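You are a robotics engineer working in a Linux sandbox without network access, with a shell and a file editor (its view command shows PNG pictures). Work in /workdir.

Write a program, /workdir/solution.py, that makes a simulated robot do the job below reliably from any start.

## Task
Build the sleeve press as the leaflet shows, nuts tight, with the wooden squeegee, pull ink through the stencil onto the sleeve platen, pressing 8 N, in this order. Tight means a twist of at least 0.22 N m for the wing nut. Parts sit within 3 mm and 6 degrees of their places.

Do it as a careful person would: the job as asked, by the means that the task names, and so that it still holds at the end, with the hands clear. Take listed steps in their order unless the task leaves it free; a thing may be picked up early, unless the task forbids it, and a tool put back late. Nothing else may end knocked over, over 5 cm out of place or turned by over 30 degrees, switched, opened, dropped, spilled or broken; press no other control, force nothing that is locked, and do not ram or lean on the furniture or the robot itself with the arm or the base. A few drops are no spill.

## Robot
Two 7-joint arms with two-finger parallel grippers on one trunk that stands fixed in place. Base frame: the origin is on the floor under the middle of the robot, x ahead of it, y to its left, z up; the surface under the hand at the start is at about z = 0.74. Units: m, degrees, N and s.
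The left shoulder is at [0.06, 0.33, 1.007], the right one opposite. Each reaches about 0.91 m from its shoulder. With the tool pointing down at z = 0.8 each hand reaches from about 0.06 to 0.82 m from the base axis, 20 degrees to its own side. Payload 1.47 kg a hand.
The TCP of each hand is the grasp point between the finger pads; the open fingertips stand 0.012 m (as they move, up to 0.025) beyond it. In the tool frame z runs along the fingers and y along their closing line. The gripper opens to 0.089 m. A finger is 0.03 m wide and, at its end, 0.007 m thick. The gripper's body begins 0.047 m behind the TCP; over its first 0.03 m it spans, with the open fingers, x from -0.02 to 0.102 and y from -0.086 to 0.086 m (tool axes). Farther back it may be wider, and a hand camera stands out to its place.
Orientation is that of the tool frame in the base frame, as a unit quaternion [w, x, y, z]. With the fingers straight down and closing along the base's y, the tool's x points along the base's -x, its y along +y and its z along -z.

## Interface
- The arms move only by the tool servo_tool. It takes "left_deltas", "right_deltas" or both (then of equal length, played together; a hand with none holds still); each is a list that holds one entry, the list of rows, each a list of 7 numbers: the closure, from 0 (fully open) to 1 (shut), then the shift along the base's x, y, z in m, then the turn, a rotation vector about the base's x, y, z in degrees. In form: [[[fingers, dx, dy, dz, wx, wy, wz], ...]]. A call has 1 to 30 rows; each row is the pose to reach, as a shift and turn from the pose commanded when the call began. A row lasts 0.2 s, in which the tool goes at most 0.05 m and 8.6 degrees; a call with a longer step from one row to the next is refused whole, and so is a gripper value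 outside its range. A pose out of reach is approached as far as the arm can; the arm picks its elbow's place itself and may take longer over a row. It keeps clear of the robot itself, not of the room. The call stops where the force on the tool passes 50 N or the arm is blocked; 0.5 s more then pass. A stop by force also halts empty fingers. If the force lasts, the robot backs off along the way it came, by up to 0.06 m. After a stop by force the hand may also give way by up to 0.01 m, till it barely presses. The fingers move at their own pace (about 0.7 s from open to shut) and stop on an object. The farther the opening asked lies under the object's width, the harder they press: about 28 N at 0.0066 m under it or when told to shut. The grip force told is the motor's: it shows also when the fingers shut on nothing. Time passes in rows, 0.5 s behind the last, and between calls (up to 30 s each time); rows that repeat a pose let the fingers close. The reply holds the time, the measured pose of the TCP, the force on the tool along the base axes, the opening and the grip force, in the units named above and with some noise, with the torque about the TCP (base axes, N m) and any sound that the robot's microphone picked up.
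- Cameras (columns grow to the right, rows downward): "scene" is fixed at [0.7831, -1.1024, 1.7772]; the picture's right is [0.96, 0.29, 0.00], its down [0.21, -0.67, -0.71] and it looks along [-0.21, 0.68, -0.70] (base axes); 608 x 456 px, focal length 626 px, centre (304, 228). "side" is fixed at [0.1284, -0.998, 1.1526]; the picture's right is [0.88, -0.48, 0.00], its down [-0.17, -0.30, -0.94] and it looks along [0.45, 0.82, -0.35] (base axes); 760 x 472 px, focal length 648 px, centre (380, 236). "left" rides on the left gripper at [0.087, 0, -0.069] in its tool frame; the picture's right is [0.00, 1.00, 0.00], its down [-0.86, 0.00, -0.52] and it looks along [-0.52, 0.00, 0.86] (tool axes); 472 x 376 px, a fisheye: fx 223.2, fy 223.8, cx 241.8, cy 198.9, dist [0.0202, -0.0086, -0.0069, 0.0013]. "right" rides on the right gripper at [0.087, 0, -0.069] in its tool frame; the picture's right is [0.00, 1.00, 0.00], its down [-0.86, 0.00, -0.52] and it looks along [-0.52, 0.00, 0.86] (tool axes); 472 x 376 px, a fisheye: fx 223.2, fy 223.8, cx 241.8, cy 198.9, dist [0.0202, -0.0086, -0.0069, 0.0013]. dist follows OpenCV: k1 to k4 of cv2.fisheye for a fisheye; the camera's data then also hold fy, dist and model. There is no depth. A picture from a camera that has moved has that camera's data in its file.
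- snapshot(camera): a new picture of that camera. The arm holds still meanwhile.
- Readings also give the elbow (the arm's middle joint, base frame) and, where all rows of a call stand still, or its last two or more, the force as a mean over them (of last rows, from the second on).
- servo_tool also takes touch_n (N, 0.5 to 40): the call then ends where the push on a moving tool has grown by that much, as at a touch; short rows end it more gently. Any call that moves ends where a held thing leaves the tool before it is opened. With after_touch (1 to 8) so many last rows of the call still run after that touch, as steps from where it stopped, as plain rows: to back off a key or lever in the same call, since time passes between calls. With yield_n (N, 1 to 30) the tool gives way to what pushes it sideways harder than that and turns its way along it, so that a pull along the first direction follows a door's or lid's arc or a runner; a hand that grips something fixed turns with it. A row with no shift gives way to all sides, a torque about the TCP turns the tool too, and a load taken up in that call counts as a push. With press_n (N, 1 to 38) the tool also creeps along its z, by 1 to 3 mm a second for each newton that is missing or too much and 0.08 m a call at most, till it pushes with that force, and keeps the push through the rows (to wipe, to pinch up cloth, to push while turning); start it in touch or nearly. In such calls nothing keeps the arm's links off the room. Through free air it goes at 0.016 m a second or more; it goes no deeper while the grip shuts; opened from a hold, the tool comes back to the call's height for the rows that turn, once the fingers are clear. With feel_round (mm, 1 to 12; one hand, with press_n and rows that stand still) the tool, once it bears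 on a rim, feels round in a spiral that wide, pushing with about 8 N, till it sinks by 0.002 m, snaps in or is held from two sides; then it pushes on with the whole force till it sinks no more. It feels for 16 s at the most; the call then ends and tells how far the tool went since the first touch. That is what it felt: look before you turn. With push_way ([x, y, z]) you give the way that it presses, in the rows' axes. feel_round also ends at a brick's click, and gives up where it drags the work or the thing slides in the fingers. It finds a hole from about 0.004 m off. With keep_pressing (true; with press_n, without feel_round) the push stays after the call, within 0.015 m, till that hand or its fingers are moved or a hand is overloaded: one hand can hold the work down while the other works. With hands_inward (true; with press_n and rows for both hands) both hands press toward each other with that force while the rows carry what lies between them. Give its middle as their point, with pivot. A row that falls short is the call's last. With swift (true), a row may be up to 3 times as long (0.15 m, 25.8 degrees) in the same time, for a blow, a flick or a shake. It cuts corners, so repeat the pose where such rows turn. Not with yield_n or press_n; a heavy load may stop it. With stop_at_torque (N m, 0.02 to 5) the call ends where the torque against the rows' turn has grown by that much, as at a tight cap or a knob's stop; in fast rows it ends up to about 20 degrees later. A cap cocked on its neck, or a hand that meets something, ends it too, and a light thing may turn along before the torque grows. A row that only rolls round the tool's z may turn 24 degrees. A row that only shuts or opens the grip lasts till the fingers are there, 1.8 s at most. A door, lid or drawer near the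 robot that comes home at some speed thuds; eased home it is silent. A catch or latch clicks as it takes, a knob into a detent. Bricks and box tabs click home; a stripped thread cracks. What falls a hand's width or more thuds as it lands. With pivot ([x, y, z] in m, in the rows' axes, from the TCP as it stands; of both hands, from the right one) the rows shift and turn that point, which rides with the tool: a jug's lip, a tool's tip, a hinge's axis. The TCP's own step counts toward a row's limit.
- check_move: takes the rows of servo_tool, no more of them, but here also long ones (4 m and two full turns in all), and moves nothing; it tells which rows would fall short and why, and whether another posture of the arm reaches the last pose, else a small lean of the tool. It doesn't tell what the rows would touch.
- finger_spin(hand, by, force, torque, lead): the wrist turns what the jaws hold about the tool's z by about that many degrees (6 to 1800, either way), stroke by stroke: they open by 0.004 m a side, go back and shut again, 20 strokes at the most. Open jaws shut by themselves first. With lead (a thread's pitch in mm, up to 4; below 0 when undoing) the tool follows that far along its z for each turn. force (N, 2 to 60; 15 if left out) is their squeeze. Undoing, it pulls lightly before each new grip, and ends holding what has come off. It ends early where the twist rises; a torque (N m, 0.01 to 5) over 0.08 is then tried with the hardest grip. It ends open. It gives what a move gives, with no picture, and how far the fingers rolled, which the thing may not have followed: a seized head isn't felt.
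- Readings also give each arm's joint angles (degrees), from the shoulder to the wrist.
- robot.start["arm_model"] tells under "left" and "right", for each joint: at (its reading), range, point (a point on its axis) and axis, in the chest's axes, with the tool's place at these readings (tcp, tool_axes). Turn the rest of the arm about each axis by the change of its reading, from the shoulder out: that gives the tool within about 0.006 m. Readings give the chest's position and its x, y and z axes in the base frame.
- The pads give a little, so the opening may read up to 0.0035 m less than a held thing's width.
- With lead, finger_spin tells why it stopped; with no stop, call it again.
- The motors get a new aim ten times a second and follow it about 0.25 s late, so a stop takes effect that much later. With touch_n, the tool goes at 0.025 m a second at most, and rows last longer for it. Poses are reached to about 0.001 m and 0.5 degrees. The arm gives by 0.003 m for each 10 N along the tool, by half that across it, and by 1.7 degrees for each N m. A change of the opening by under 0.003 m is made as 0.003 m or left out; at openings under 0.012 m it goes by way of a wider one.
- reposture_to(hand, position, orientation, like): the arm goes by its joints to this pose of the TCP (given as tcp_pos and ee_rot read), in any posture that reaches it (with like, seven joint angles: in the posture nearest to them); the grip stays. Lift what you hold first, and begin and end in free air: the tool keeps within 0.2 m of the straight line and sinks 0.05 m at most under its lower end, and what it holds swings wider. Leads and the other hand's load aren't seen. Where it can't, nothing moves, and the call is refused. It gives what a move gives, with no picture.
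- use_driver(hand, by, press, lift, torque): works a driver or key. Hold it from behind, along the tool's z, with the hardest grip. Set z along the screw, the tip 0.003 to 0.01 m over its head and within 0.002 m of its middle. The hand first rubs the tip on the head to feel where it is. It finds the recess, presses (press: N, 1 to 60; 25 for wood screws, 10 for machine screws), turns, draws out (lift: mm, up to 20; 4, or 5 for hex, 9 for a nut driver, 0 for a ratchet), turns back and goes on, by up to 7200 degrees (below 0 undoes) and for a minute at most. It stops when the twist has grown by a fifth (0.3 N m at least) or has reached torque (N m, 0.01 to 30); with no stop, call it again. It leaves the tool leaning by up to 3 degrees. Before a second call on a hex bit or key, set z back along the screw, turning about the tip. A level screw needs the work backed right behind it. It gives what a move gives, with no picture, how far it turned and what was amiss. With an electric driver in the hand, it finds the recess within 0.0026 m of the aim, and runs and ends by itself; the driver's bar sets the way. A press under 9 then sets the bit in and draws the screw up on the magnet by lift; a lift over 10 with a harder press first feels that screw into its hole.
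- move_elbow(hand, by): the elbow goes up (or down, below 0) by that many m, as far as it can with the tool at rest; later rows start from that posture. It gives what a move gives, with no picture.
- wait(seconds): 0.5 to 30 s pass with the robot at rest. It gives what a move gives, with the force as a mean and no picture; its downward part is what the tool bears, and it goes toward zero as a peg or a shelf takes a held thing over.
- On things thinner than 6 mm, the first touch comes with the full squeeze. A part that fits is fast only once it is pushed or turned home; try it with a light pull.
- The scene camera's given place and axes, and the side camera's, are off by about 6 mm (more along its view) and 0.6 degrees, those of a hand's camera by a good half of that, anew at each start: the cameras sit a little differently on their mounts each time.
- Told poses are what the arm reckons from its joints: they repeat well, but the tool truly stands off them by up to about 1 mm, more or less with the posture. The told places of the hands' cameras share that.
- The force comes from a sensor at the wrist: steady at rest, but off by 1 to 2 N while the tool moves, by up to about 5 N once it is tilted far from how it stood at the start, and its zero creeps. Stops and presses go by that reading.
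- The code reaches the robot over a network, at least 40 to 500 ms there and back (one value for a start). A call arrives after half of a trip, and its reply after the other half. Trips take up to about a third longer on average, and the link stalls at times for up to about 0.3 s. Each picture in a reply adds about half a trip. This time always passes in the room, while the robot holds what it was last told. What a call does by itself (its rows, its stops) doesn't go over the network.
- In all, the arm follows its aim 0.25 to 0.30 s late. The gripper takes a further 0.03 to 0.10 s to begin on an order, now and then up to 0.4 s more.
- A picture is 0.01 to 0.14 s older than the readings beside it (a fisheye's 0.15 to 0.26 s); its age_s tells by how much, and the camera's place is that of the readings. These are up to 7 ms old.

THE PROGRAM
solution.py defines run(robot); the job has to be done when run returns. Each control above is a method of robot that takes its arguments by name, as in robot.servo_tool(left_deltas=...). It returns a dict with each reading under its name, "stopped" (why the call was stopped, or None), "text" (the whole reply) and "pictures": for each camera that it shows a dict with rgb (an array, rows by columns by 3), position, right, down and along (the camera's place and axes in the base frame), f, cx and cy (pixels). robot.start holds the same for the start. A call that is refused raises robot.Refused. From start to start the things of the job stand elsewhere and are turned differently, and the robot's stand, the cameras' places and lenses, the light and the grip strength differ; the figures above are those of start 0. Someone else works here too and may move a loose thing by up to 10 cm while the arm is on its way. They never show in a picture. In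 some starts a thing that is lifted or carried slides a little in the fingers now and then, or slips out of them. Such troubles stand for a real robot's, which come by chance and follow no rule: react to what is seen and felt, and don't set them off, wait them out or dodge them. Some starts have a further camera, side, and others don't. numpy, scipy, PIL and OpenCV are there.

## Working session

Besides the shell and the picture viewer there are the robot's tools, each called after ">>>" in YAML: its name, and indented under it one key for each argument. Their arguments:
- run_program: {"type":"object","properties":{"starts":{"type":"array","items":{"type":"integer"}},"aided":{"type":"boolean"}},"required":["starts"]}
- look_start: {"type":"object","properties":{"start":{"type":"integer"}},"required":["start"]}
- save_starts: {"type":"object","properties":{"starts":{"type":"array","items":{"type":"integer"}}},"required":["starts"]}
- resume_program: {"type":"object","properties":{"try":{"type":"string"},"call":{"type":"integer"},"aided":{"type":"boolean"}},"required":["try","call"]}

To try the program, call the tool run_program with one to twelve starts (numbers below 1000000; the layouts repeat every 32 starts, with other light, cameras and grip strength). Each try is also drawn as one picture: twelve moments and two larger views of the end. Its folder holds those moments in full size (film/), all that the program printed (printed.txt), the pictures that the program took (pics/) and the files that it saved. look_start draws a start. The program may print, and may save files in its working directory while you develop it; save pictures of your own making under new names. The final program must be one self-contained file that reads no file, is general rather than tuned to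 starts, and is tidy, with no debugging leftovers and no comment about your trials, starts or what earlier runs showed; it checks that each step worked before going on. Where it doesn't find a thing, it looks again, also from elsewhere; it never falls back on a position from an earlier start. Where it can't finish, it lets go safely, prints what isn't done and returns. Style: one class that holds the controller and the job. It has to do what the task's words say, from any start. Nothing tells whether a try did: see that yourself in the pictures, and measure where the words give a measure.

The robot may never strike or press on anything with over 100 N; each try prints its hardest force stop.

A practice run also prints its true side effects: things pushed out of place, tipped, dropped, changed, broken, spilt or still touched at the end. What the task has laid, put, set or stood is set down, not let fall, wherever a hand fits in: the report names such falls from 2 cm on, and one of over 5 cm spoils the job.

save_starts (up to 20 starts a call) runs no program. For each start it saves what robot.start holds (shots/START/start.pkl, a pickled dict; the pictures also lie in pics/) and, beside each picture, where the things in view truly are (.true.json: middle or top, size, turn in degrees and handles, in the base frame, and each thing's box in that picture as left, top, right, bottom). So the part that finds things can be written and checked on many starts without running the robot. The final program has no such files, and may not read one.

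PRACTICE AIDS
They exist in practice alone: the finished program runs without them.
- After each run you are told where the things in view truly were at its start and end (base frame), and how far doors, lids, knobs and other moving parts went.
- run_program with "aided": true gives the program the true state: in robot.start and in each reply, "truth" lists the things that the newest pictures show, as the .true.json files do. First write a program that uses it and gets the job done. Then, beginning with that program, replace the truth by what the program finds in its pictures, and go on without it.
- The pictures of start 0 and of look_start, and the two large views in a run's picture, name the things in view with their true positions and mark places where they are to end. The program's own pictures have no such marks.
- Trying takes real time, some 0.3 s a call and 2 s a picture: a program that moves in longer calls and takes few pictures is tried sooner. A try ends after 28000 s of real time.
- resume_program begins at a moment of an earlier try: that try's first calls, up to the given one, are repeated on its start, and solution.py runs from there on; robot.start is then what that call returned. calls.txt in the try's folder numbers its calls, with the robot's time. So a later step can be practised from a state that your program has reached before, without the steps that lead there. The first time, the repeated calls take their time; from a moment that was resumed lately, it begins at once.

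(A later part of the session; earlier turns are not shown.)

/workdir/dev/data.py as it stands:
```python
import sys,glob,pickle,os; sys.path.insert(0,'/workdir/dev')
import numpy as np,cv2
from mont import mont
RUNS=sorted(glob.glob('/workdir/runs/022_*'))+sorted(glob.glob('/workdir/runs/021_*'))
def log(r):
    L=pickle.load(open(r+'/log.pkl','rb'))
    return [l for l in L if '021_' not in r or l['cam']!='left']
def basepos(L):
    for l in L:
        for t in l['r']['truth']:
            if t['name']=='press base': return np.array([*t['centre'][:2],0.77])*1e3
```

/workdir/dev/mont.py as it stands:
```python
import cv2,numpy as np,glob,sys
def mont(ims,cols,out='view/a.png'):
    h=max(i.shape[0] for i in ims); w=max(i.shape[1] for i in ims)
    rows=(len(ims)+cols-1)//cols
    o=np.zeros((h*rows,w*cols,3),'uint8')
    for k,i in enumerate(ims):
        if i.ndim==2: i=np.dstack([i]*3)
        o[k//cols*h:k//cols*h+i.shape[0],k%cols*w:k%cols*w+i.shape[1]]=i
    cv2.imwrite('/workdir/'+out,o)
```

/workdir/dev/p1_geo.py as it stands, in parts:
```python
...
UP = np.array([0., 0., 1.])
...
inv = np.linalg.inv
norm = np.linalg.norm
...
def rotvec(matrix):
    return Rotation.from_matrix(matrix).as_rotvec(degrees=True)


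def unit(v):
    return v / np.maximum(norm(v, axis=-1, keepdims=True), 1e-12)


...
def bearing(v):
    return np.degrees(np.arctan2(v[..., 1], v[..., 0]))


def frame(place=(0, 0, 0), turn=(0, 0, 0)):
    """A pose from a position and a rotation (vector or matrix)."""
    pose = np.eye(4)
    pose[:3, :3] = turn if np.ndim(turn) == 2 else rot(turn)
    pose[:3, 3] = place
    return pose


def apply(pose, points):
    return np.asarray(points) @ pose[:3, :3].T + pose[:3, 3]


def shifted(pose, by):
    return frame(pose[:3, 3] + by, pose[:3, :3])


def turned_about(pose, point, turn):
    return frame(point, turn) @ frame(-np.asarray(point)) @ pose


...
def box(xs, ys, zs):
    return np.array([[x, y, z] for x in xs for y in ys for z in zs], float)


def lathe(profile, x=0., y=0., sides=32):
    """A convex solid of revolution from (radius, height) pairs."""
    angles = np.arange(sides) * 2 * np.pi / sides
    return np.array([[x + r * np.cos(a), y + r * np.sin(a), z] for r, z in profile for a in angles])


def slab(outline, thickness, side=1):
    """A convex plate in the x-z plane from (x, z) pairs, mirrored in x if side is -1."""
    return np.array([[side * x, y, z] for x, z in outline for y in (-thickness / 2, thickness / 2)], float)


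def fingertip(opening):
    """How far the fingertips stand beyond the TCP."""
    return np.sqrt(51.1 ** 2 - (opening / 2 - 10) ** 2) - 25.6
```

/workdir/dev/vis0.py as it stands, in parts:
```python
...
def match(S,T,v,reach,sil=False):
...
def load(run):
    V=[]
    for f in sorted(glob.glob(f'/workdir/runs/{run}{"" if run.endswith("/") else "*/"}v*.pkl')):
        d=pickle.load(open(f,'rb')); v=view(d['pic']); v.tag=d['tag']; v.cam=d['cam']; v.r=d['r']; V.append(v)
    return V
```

View /workdir/view/a.png

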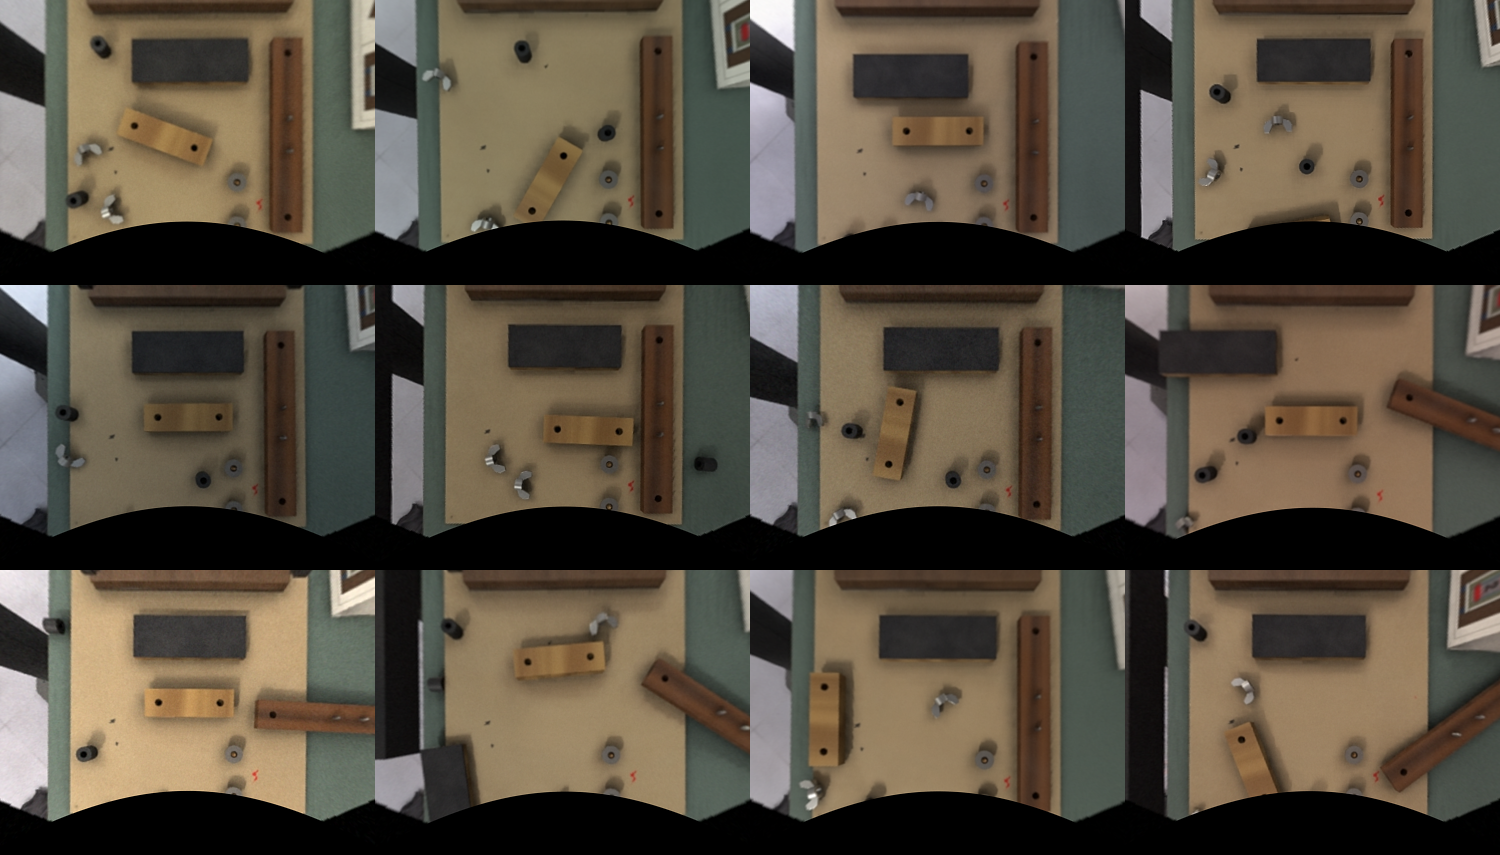

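```bash
cd /workdir && cat > dev/p2_model.py <<'E'


# ---------------------------------------------------------------- models

class Shape:
    """A rigid thing made of coloured convex solids, with points along its edges for matching against pictures.

    A rim is the mouth of a hole: (x, y, z, radius, 1 if it faces up or -1 if it faces down).
    """

    def __init__(self, pieces, rims=(), pitch=1.5):
        self.colours = [colour for colour, _ in pieces]
        self.solids = [solid for _, solid in pieces]
        self.points = np.vstack(self.solids)
        self.centre = (self.points.min(0) + self.points.max(0)) / 2
        self.radius = norm(self.points - self.centre, axis=1).max()
        self.faces, edges = [], []
        for solid in self.solids:
            hull = ConvexHull(solid)
            self.faces.append(np.unique(hull.equations.round(5), axis=0))
            for i, (corners, neighbours) in enumerate(zip(hull.simplices, hull.neighbors)):
                for k, j in enumerate(neighbours):
                    first, second = hull.equations[i, :3], hull.equations[j, :3]
                    if j > i and first @ second < 0.9999:
                        a, b = solid[np.delete(corners, k)]
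                        count = max(1, round(norm(b - a) / pitch))
                        edges += [[a + (b - a) * (n + 0.5) / count, unit(b - a), first, second] for n in range(count)]
        creases = len(edges)
        for x, y, z, radius, facing in rims:
            for a in np.linspace(0, 2 * np.pi, 20, endpoint=False):
                edges.append([[x + radius * np.cos(a), y + radius * np.sin(a), z], [-np.sin(a), np.cos(a), 0],
                              facing * UP, facing * UP])
        self.edge, self.tangent, self.first, self.second = np.array(edges).transpose(1, 0, 2)
        self.sharp = np.sum(self.first * self.second, axis=1) < 0.8
        self.sharp[creases:] = True

    def hides(self, points, eye):
        """Which of the points this shape hides from the eye; all in its own frame."""
        hidden = np.zeros(len(points), bool)
        for faces in self.faces:
            height = points @ faces[:, :3].T + faces[:, 3]
            rate = (eye - points) @ faces[:, :3].T
            crossing = -height / np.where(abs(rate) < 1e-9, 1e-9, rate)
            hidden |= np.where(rate < 0, crossing, 0).max(1).clip(0) < np.where(rate >= 0, crossing, 1).min(1)
        return hidden

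    def visible_edges(self, eye):
        """The edge points seen from the eye, and which of them lie on an outline."""
        first = np.sum(self.first * (eye - self.edge), axis=1)
        second = np.sum(self.second * (eye - self.edge), axis=1)
        outline = first * second < 0
        index = np.flatnonzero(outline | (self.sharp & (first > 0) & (second > 0)))
        index = index[~self.hides(self.edge[index] + 0.25 * unit(self.first[index] + self.second[index]), eye)]
        return index, outline[index]


def holes(xs, radius, bottom=None, top=None):
    return [(x, 0, z, radius, facing) for x in xs for z, facing in ((bottom, -1), (top, 1)) if z is not None]


STUDS = [(105, -105), (105, 105)]
PEGS = [(-110, -55), (-110, 55)]
WING = [(8, 3.5), (16, 6.5), (19, 13.5), (18, 20), (12.5, 20), (7.5, 9.5)]
CHEEK = [(9, 0), (29, 0), (29, 19), (19, 23), (9, 19)]

BASE = Shape([('walnut', box((-130, 130), (-140, 140), (-18, 0)))]
             + [('metal', lathe([(4, 0), (4, 42), (3, 44)], x, y, 16)) for x, y in STUDS]
             + [('metal', lathe([(4, 0), (4, 19), (2, 26)], x, 0, 16)) for x in (-45, 35)]
             + [('metal', lathe([(3.75, 0), (3.75, 6), (1.5, 12)], x, y, 16)) for x, y in PEGS], pitch=4)
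SHAPES = {
    'spacer': Shape([('black', lathe([(10, 0), (10, 18)]))], holes([0], 4.5, 0, 18)),
    'rail': Shape([('redwood', box((-125, 125), (-19, 19), (0, 12)))]
                  + [('metal', lathe([(2.5, 12), (2.5, 19), (1.5, 21)], x, 0, 8)) for x in (-20, 20)],
                  holes([-105, 105], 5, 0, 12), pitch=3),
    'washer': Shape([('metal', lathe([(12, 0), (12, 3)]))], holes([0], 4.5, 0, 3)),
    'nut': Shape([('metal', lathe([(8, 0), (8, 10)], sides=24))] + [('metal', slab(WING, 3, s)) for s in (1, -1)],
                 holes([0], 4, 0, 10), pitch=1.2),
    'fork': Shape([('yellow', box((-29, 29), (-8, 8), (0, 4)))] + [('yellow', slab(CHEEK, 16, s)) for s in (1, -1)],
                  holes([-20, 20], 3.5, 0)),
    'riser': Shape([('pine', box((-58, 58), (-18, 18), (0, 17)))], holes([-40, 40], 5, 0, 17), pitch=2.5),
    'platen': Shape([('pine', box((-75, 75), (-28, 28), (0, 9))), ('black', box((-75, 75), (-28, 28), (9, 12)))],
                    holes([-40, 40], 5, 0), pitch=3),
    'pad': Shape([('blue', lathe([(15, 0), (15, 30)])), ('metal', lathe([(3, 30), (3, 38), (1.2, 43)], sides=12))],
                 holes([0], 4, 0)),
    'screen': Shape([('metal', box((-100, 100), (s * 57, s * 75), (0, 18))) for s in (1, -1)]
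                    + [('metal', box((s * 82, s * 100), (-75, 75), (0, 18))) for s in (1, -1)]
                    + [('metal', box((100, 118), (-7, 7), (9, 17)))], pitch=4),
    'squeegee': Shape([('yellow', box((-30, 30), (-4, 4), (0, 25))), ('walnut', box((-28, 28), (-11, 11), (25, 75)))],
                      pitch=2),
}


def gripper_boxes(opening):
    """Boxes round the fingers, then round the rest of the hand, in the tool frame."""
    tip, half = fingertip(opening), opening / 2
    fingers, rest = [], []
    for s in (1, -1):
        fingers += [((-15.5, 15.5), (s * half, s * (half + 7)), (tip - 40, tip)),
                    ((-7.5, 7.5), (s * (half + 7), s * (half + 15)), (tip - 40, tip - 12))]
        rest += [((-15, 15), (s * max(half - 10, 0), s * (half + 24)), (tip - 60, tip - 36)),
                 ((-13, 13), (s * half, s * (half + 44)), (-95, tip - 58))]
    rest += [((-26, 26), (-53, 53), (-95, -47)), ((-39, 39), (-53, 53), (-200, -95)),
             ((-58, -34), (-19, 19), (-122, -86)), ((70, 114), (-20, 20), (-108, -62))]
    return fingers, rest
E
cat > dev/p3_vis.py <<'E'


# ---------------------------------------------------------------- pictures

class View:
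    """One picture with its camera. `told` is the camera's pose as the robot tells it, `pose` the corrected one."""

    def __init__(self, picture, mount=np.eye(4), opening=None):
        axes = Rotation.from_matrix(np.transpose([picture['right'], picture['down'], picture['along']]))
        self.told = frame(np.array(picture['position']) * 1000, axes.as_matrix())
        self.pose = self.told @ mount
        self.focal = np.array([picture['f'], picture.get('fy', picture['f'])])
        self.middle = np.array([picture['cx'], picture['cy']]) - 0.5
        self.fisheye = picture.get('dist')
        self.image = np.asarray(picture['rgb'], np.float32)
        self.usable = np.zeros(self.image.shape[:2], np.uint8)
        self.usable[3:-3, 3:-3] = 1
        if self.fisheye is not None:
            rows, columns = np.indices(self.usable.shape)
            self.usable[np.hypot(columns - self.middle[0], rows - self.middle[1]) > 1.05 * self.focal[0]] = 0
        self.evidence = {}

    @property
    def eye(self):
        return self.pose[:3, 3]

    def project(self, points, pose=None):
        pose = self.pose if pose is None else pose
        ray = (points - pose[:3, 3]) @ pose[:3, :3]
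        if self.fisheye is None:
            return ray[..., :2] / np.maximum(ray[..., 2:], 1) * self.focal + self.middle
        across = np.hypot(ray[..., 0], ray[..., 1]) + 1e-9
        angle = np.arctan2(across, ray[..., 2]).clip(0, 1.5)
        bent = angle * np.polyval([*self.fisheye[::-1], 1], angle ** 2)
        return ray[..., :2] * (bent / across)[..., None] * self.focal + self.middle

    def blank(self, points, margin):
        """Leaves out the part of the picture that a convex thing covers."""
        outline = cv2.convexHull(self.project(points).round().astype(np.int32))
        cv2.fillConvexPoly(self.usable, outline, 0)
        cv2.polylines(self.usable, [outline], True, 0, 2 * margin + 1)


def sample(image, pixels):
    """The image's values at any array of pixel positions; 0 outside it."""
    shape = pixels.shape[:-1]
    if not pixels.size:
        return np.zeros(shape + image.shape[2:], image.dtype)
    grid = pixels.reshape(shape[0], -1, 2).astype(np.float32)
    return cv2.remap(image, grid, None, cv2.INTER_LINEAR).reshape(shape + image.shape[2:])


def match_edges(shape, pose, view, reach, others=()):
    """Pairs the shape's visible edge points with the picture's edges within `reach` pixels of them."""
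    index, outline = shape.visible_edges(apply(inv(pose), view.eye))
    points = apply(pose, shape.edge[index])
    pixels = view.project(points)
    keep = sample(view.usable, pixels) > 0
    for other, other_pose in others:
        back = inv(other_pose)
        keep &= ~other.hides(apply(back, points + 0.5 * unit(view.eye - points)), apply(back, view.eye))
    index, points, pixels = index[keep], points[keep], pixels[keep]
    along = unit(view.project(points + 0.1 * shape.tangent[index] @ pose[:3, :3].T) - pixels)
    across = along[:, ::-1] * [1, -1]
    steps = np.arange(-reach - 1, reach + 1.1, 0.5)
    line = pixels[:, None] + across[:, None] * steps[:, None]
    values = sum(sample(view.image, line + k * along[:, None]) for k in (-1, 0, 1)) / 3
    slope = norm(values[:, 3:] + values[:, 2:-1] - values[:, 1:-2] - values[:, :-3], axis=2) / 2
    steps = (steps[3:] + steps[:-3]) / 2
    peak = (slope[:, 1:-1] >= slope[:, 2:]) & (slope[:, 1:-1] > slope[:, :-2])
    merit = peak * np.sqrt(slope[:, 1:-1]) * np.exp(-0.5 * (steps[1:-1] / reach) ** 2)
    best, rows = merit.argmax(1) + 1, np.arange(len(index))
    before, at, after = (slope[rows, best + k] for k in (-1, 0, 1))
    offset = steps[best] + 0.25 * (before - after) / np.minimum(before - 2 * at + after, -1e-6)
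    weight = np.clip(at / 15, 0, 1) * peak[rows, best - 1]
    return SimpleNamespace(view=view, points=shape.edge[index], across=across, offset=offset, weight=weight,
                           found=pixels + across * offset[:, None], outline=outline[keep])


def misfit(match, pose, camera=None):
    return np.sum((match.view.project(apply(pose, match.points), camera) - match.found) * match.across, axis=1)


def robust_step(errors, values, weights, spread, scale):
    """One Gauss-Newton step on `values` that is little swayed by errors over `scale`; `spread` is their prior."""
    start = errors(values)
    slopes = np.stack([(errors(values + 0.01 * e) - start) / 0.01 for e in np.eye(len(values))], axis=1)
    stiffness = 1 / np.square(spread)
    step = np.zeros(len(values))
    for _ in range(4):
        trust = weights / (1 + ((start + slopes @ step) / scale) ** 2)
        step = -np.linalg.solve(slopes.T @ (slopes * trust[:, None]) + np.diag(stiffness),
                                slopes.T @ (trust * start) + stiffness * values)
    return values + step


def edge_support(matches):
    """The share of the outline that has a clear edge right on it in the pictures."""
    hits = np.concatenate([(m.weight * np.exp(-0.5 * (m.offset / 0.7) ** 2))[m.outline] for m in matches])
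    return hits.sum() / max(len(hits), 20)


def refine(shape, pose, views, spread=(5, 5, 2, 10, 10, 10), reaches=(4, 3, 2, 2, 1.5), others=()):
    """Moves a shape until its edges lie on those of the pictures. Returns its pose and its edge support."""
    centre = apply(pose, shape.centre)

    def moved(v):
        return shifted(turned_about(pose, centre, v[3:]), v[:3])

    values = np.zeros(6)
    for reach in reaches:
        matches = [match_edges(shape, moved(values), view, reach, others) for view in views]
        values = robust_step(lambda v: np.concatenate([misfit(m, moved(v)) for m in matches]), values,
                             np.concatenate([m.weight for m in matches]), spread, reach / 4)
    return moved(values), edge_support(matches)


def calibrate(views, base, mount, height_spread, reaches):
    """Finds how a hand camera really sits on its mount, together with the base's pose, from pictures of the base."""
    def unpack(v):
        return mount @ frame(v[:3], v[3:6]), shifted(turned_about(base, base[:3, 3], v[9] * UP), v[6:9])

    def errors(v):
        new_mount, new_base = unpack(v)
        return np.concatenate([misfit(m, new_base, m.view.told @ new_mount) for m in matches])

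    values = np.zeros(10)
    for reach in reaches:
        matches = [match_edges(BASE, unpack(values)[1], view, reach) for view in views]
        values = robust_step(errors, values, np.concatenate([m.weight for m in matches]),
                             [4, 4, 4, 0.5, 0.5, 0.5, 20, 20, height_spread, 5], reach / 4)
        for view in views:
            view.pose = view.told @ unpack(values)[0]
    return (*unpack(values), edge_support(matches))
E
cat > dev/mk.py <<'E'
import glob
exec(''.join(open(f).read() for f in sorted(glob.glob('/workdir/dev/p[1-4]_*.py'))))
from data import *
def toolpose(r,h):
    w,x,y,z=r[h+'_ee_rot']; return frame(np.array(r[h+'_tcp_pos'])*1e3,Rotation.from_quat([x,y,z,w]).as_matrix())
def lattice(ranges,pitch):
    g=np.stack(np.meshgrid(*[np.linspace(a,b,int(abs(b-a)//pitch)+2) for a,b in ranges],indexing='ij'),-1); m=np.ones(g.shape[:3],bool); m[1:-1,1:-1,1:-1]=0
    return g[m]
def mkview(l,mount=np.eye(4)):
    v=View(l['pic'],mount); v.tag=l['tag']; v.truth=l['r'].get('truth'); v.h=l['cam']
    if l['cam'] in('left','right'):
        T=toolpose(l['r'],l['cam']); f,r=gripper_boxes(l['r'][l['cam']+'_width']*1e3); v.tool=T
        for b in f+r[:5]: v.blank(apply(T,lattice(b,12)),4)
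    return v
def crop(v,c,size,px=240,objs=(),gain=1.0,img=None):
    eye=v.eye; z=unit(c-eye); x=unit(np.cross(v.pose[:3,1],z)); y=np.cross(z,x)
    g=(np.arange(px)-px/2+.5)*size/px
    P=c+g[None,:,None]*x+g[:,None,None]*y
    im=cv2.remap(v.image if img is None else img,v.project(P).astype('float32'),None,cv2.INTER_CUBIC)[...,::-1]
    im=(im*gain).clip(0,255).astype('uint8').copy()
    for S,T in objs:
        i,s=S.visible_edges(apply(inv(T),eye)); Q=apply(T,S.edge[i])-eye
        Q=Q/(Q@z)[:,None]*norm(c-eye)
        for a,b in zip(Q@x,Q@y): cv2.circle(im,(int((a*px/size+px/2)),int((b*px/size+px/2))),0 if px<300 else 1,(0,255,0),-1)
    return im
E
cat > dev/t9.py <<'E'
from mk import *
import time
out={}; rng=np.random.default_rng(0)
for r in RUNS:
    L=log(r); b=basepos(L)
    for h in('right','left'):
        V=[mkview(l) for l in L if l['cam']==h and l['tag'] in('survey','spin')]
        if not V: continue
        t=[l for l in L if l['cam']==h and l['tag']=='touch'][0]; z=t['r'][h+'_tcp_pos'][2]*1e3-fingertip(0)
        t0=time.time(); B=frame(b+[*rng.normal(0,4,2),0],[0,0,rng.normal(0,.7)])
        m,B,s=calibrate(V,B,np.eye(4),3,(14,12,10,8,5,4,3,2)); z1=B[2,3]; B[2,3]=z
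        m,B,s=calibrate(V,B,m,0.02,(4,3,2,2)); out[r,h]=(m,B)
        print(r[-3:],h[0],m[:3,3].round(1),rotvec(m[:3,:3]).round(2),'B',(B[:3,3]-b-[.4,-.2,0]).round(1),round(bearing(B[:3,0]),2),'zfree',round(z1-770,1),round(s,2))
pickle.dump(out,open('cal.pkl','wb')); print(time.time()-t0)
v=V[4]; im=(v.image*(0.5+0.5*v.usable[...,None]))[...,::-1].astype('uint8'); v=mkview(t); mont([im,(v.image*(0.5+0.5*v.usable[...,None]))[...,::-1].astype('uint8')],2)
E
cd dev && python3 t9.py
```

```text
201 r [ 0.7 -3.9  0.8] [0.12 0.24 0.23] B [-0.2  0.7 -0.2] 0.08 zfree 0.7 0.69
201 l [ 1.4 -2.1 -4.5] [ 0.38  0.18 -0.27] B [-0.7 -1.2  0.3] -0.03 zfree -1.0 0.68
208 r [-1.  -3.5 -1.4] [ 0.29 -0.37  0.41] B [-0.6  2.   0.4] 0.03 zfree 0.1 0.74
208 l [ 2.4  2.7 -1.1] [-0.   -0.42  0.31] B [-0.1 -0.8  0.1] -0.12 zfree -1.5 0.76
218 r [ 0.6 -0.  -1.2] [ 0.3  -0.24  0.08] B [-0.8 -0.1 -0.2] 0.06 zfree -0.3 0.73
218 l [2.6 2.7 1.3] [ 0.29 -0.27 -0.5 ] B [-2.3 -0.3 -0.5] 0.05 zfree -0.4 0.77
223 r [ 1.3 -3.2 -6.5] [ 0.29 -0.12  0.  ] B [-0.4 -0.  -0.2] 0.08 zfree -1.2 0.78
223 l [-2.   2.1 -1.5] [-0.18 -0.26 -0.1 ] B [-0.6  0.4 -0.1] 0.11 zfree -0.6 0.69
229 r [ 2.4  2.1 -5.9] [-0.31 -0.62  0.03] B [-0.4  1.2 -0.5] 0.08 zfree -2.6 0.7
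229 l [ 0.6 -1.2  0.4] [ 0.16  0.1  -0.07] B [-0.6 -0.4 -0.1] 0.15 zfree 1.2 0.69
235 r [ 2.2 -0.8 -6.6] [ 0.24  0.19 -0.45] B [-1.7  2.1  0.1] 0.26 zfree -0.1 0.73
235 l [ 2.7 -0.9  1.5] [ 0.12  0.05 -0.52] B [ 0.3  0.4 -0. ] 0.16 zfree 0.8 0.73
238 r [ 1.9  0.7 -0.4] [ 0.21  0.12 -0.26] B [ 1.   0.1 -0. ] 0.15 zfree -0.4 0.77
238 l [-2.  -0.2 -2.3] [-0.23 -0.21  0.09] B [-0.4 -0.4 -0.2] 0.13 zfree -0.5 0.68
243 r [-0.8  1.9  3.6] [ 0.01 -0.19 -0.21] B [-0.2 -1.  -0.7] -0.05 zfree 0.6 0.69
243 l [-2.  -3.3  1.4] [ 0.24 -0.3   0.25] B [-0.6  0.4  0.3] 0.08 zfree 1.1 0.65
247 r [ 3.4  4.6 -4.4] [ 0.31 -0.14 -0.49] B [-0.2  0.5 -0.3] 0.0 zfree -2.9 0.79
247 l [-0.3  5.7 -1. ] [-0.19 -0.1  -0.31] B [ 0.3  0.5 -0.1] 0.12 zfree -1.3 0.78
251 r [ 0.6  2.9 -1.1] [0.24 0.1  0.6 ] B [0.1 0.3 0.4] 0.04 zfree -0.8 0.7
251 l [-1.5  0.2 -3.1] [ 0.01 -0.22 -0.06] B [-0.3 -0.1 -0.2] 0.09 zfree -1.6 0.77
280 r [-0.8 -0.8  6.2] [-0.48  0.03 -0.25] B [-0.5 -1.3 -1.2] -0.0 zfree 1.4 0.65
280 l [-2.9  1.5  2. ] [0.49 0.01 0.01] B [0.1 0.2 0.2] 0.13 zfree 0.9 0.7
285 r [-4.6  1.3 -3.3] [ 0.05  0.02 -0.13] B [-1.3 -0.8 -0.1] -0.02 zfree -0.7 0.74
285 l [-0.2  1.7 -1.7] [ 0.17 -0.25 -0.06] B [ 0.1  0.  -0.1] -0.02 zfree -0.9 0.63
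100 r [ 4.2 -0.7 -6.6] [ 0.23 -0.03 -0.19] B [-0.8  0.1 -0.1] 0.08 zfree -2.3 0.74
113 r [ 3.4  0.6 -1.6] [-0.14 -0.21 -0.14] B [-0.9  0.1 -0. ] 0.28 zfree 0.1 0.74
124 r [-5.2  4.5 -2. ] [ 0.12 -0.19  0.03] B [-0.9  0.2 -0. ] 0.12 zfree -2.0 0.74
130 r [-1.4  2.8 -3.8] [-0.17 -0.55  0.35] B [ 0.3 -0.2 -0.2] 0.09 zfree -1.7 0.79
0.21595120429992676Traceback (most recent call last):
  File "/workdir/dev/t9.py", line 15, in <module>
    v=V[4]; im=(v.image*(0.5+0.5*v.usable[...,None]))[...,::-1].astype('uint8'); v=mkview(t); mont([im,(v.image*(0.5+0.5*v.usable[...,None]))[...,::-1].astype('uint8')],2)
      ~^^^
IndexError: list index out of range
```

View /workdir/view/a.png

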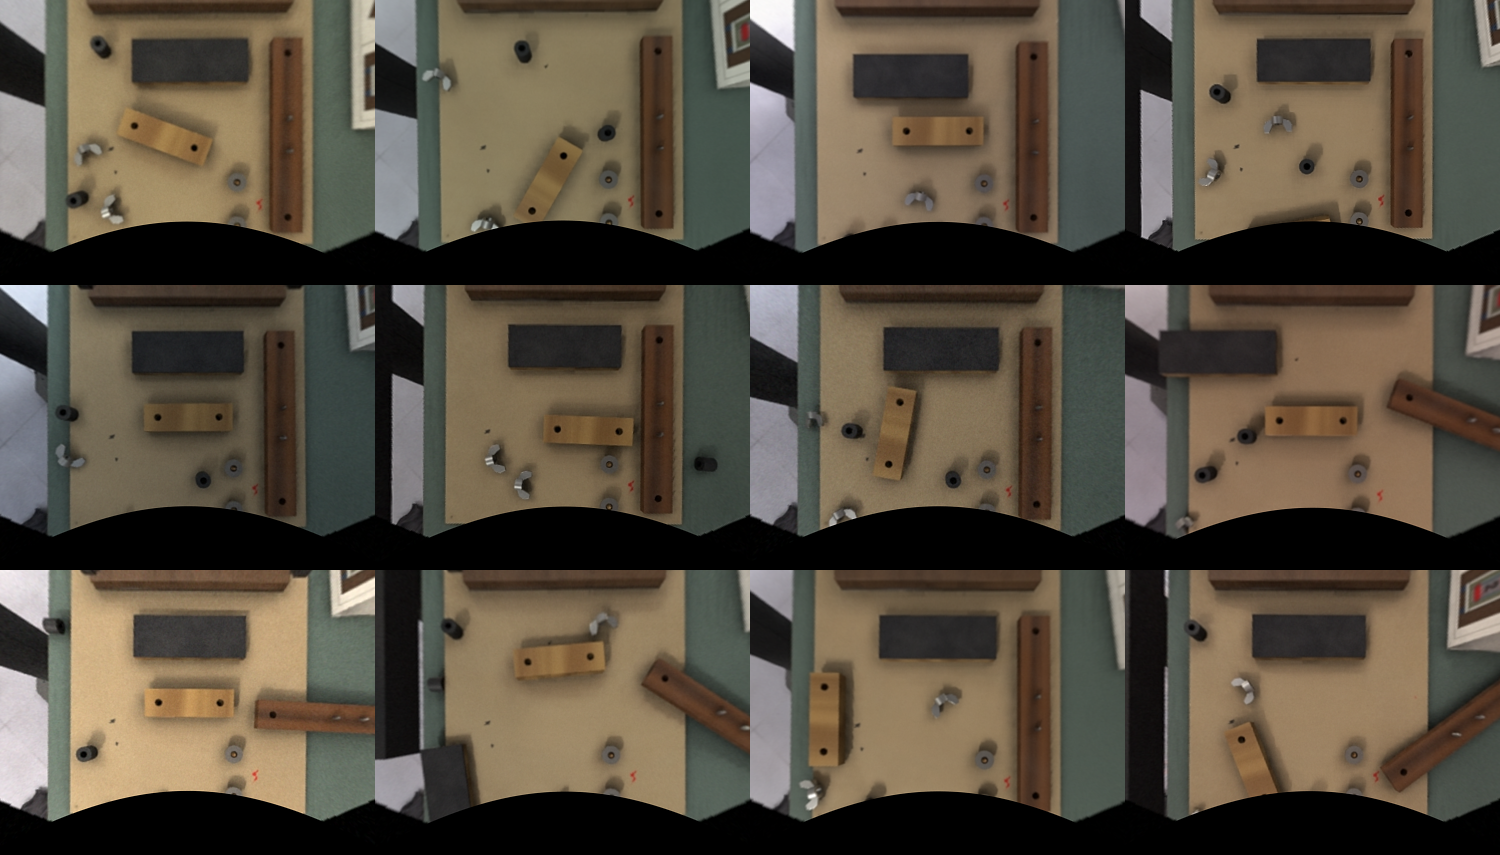

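```bash
cd /workdir/dev && cat > t10.py <<'E'
from mk import *
cal=pickle.load(open('cal.pkl','rb')); ims=[]
def fingers(w):
    t=fingertip(w); return Shape([('black',box((-15.5,15.5),(s*w/2,s*(w/2+7)),(t-38,t))) for s in(1,-1)],pitch=2)
for (r,h),(m,B) in list(cal.items())[2:11:4]:
    L=log(r)
    l=[l for l in L if l['cam']==h and l['tag']=='survey'][0]; v=mkview(l,m); w=l['r'][h+'_width']*1e3
    for s in(1,-1): ims.append(crop(v,apply(v.tool,[0,s*47,0]),55,330,[(fingers(w),v.tool)],2.2))
    l=[l for l in L if l['cam']==h and l['tag']=='touch'][0]; v=mkview(l,m); w=l['r'][h+'_width']*1e3
    ims.append(crop(v,apply(v.tool,[0,0,10]),55,330,[(fingers(w),v.tool)],2.2))
    ims.append(cv2.resize((v.image*(0.5+0.5*v.usable[...,None]))[...,::-1].astype('uint8'),(330,263)))
mont(ims,4)
E
python3 t10.py
```

```text
(no output)
```

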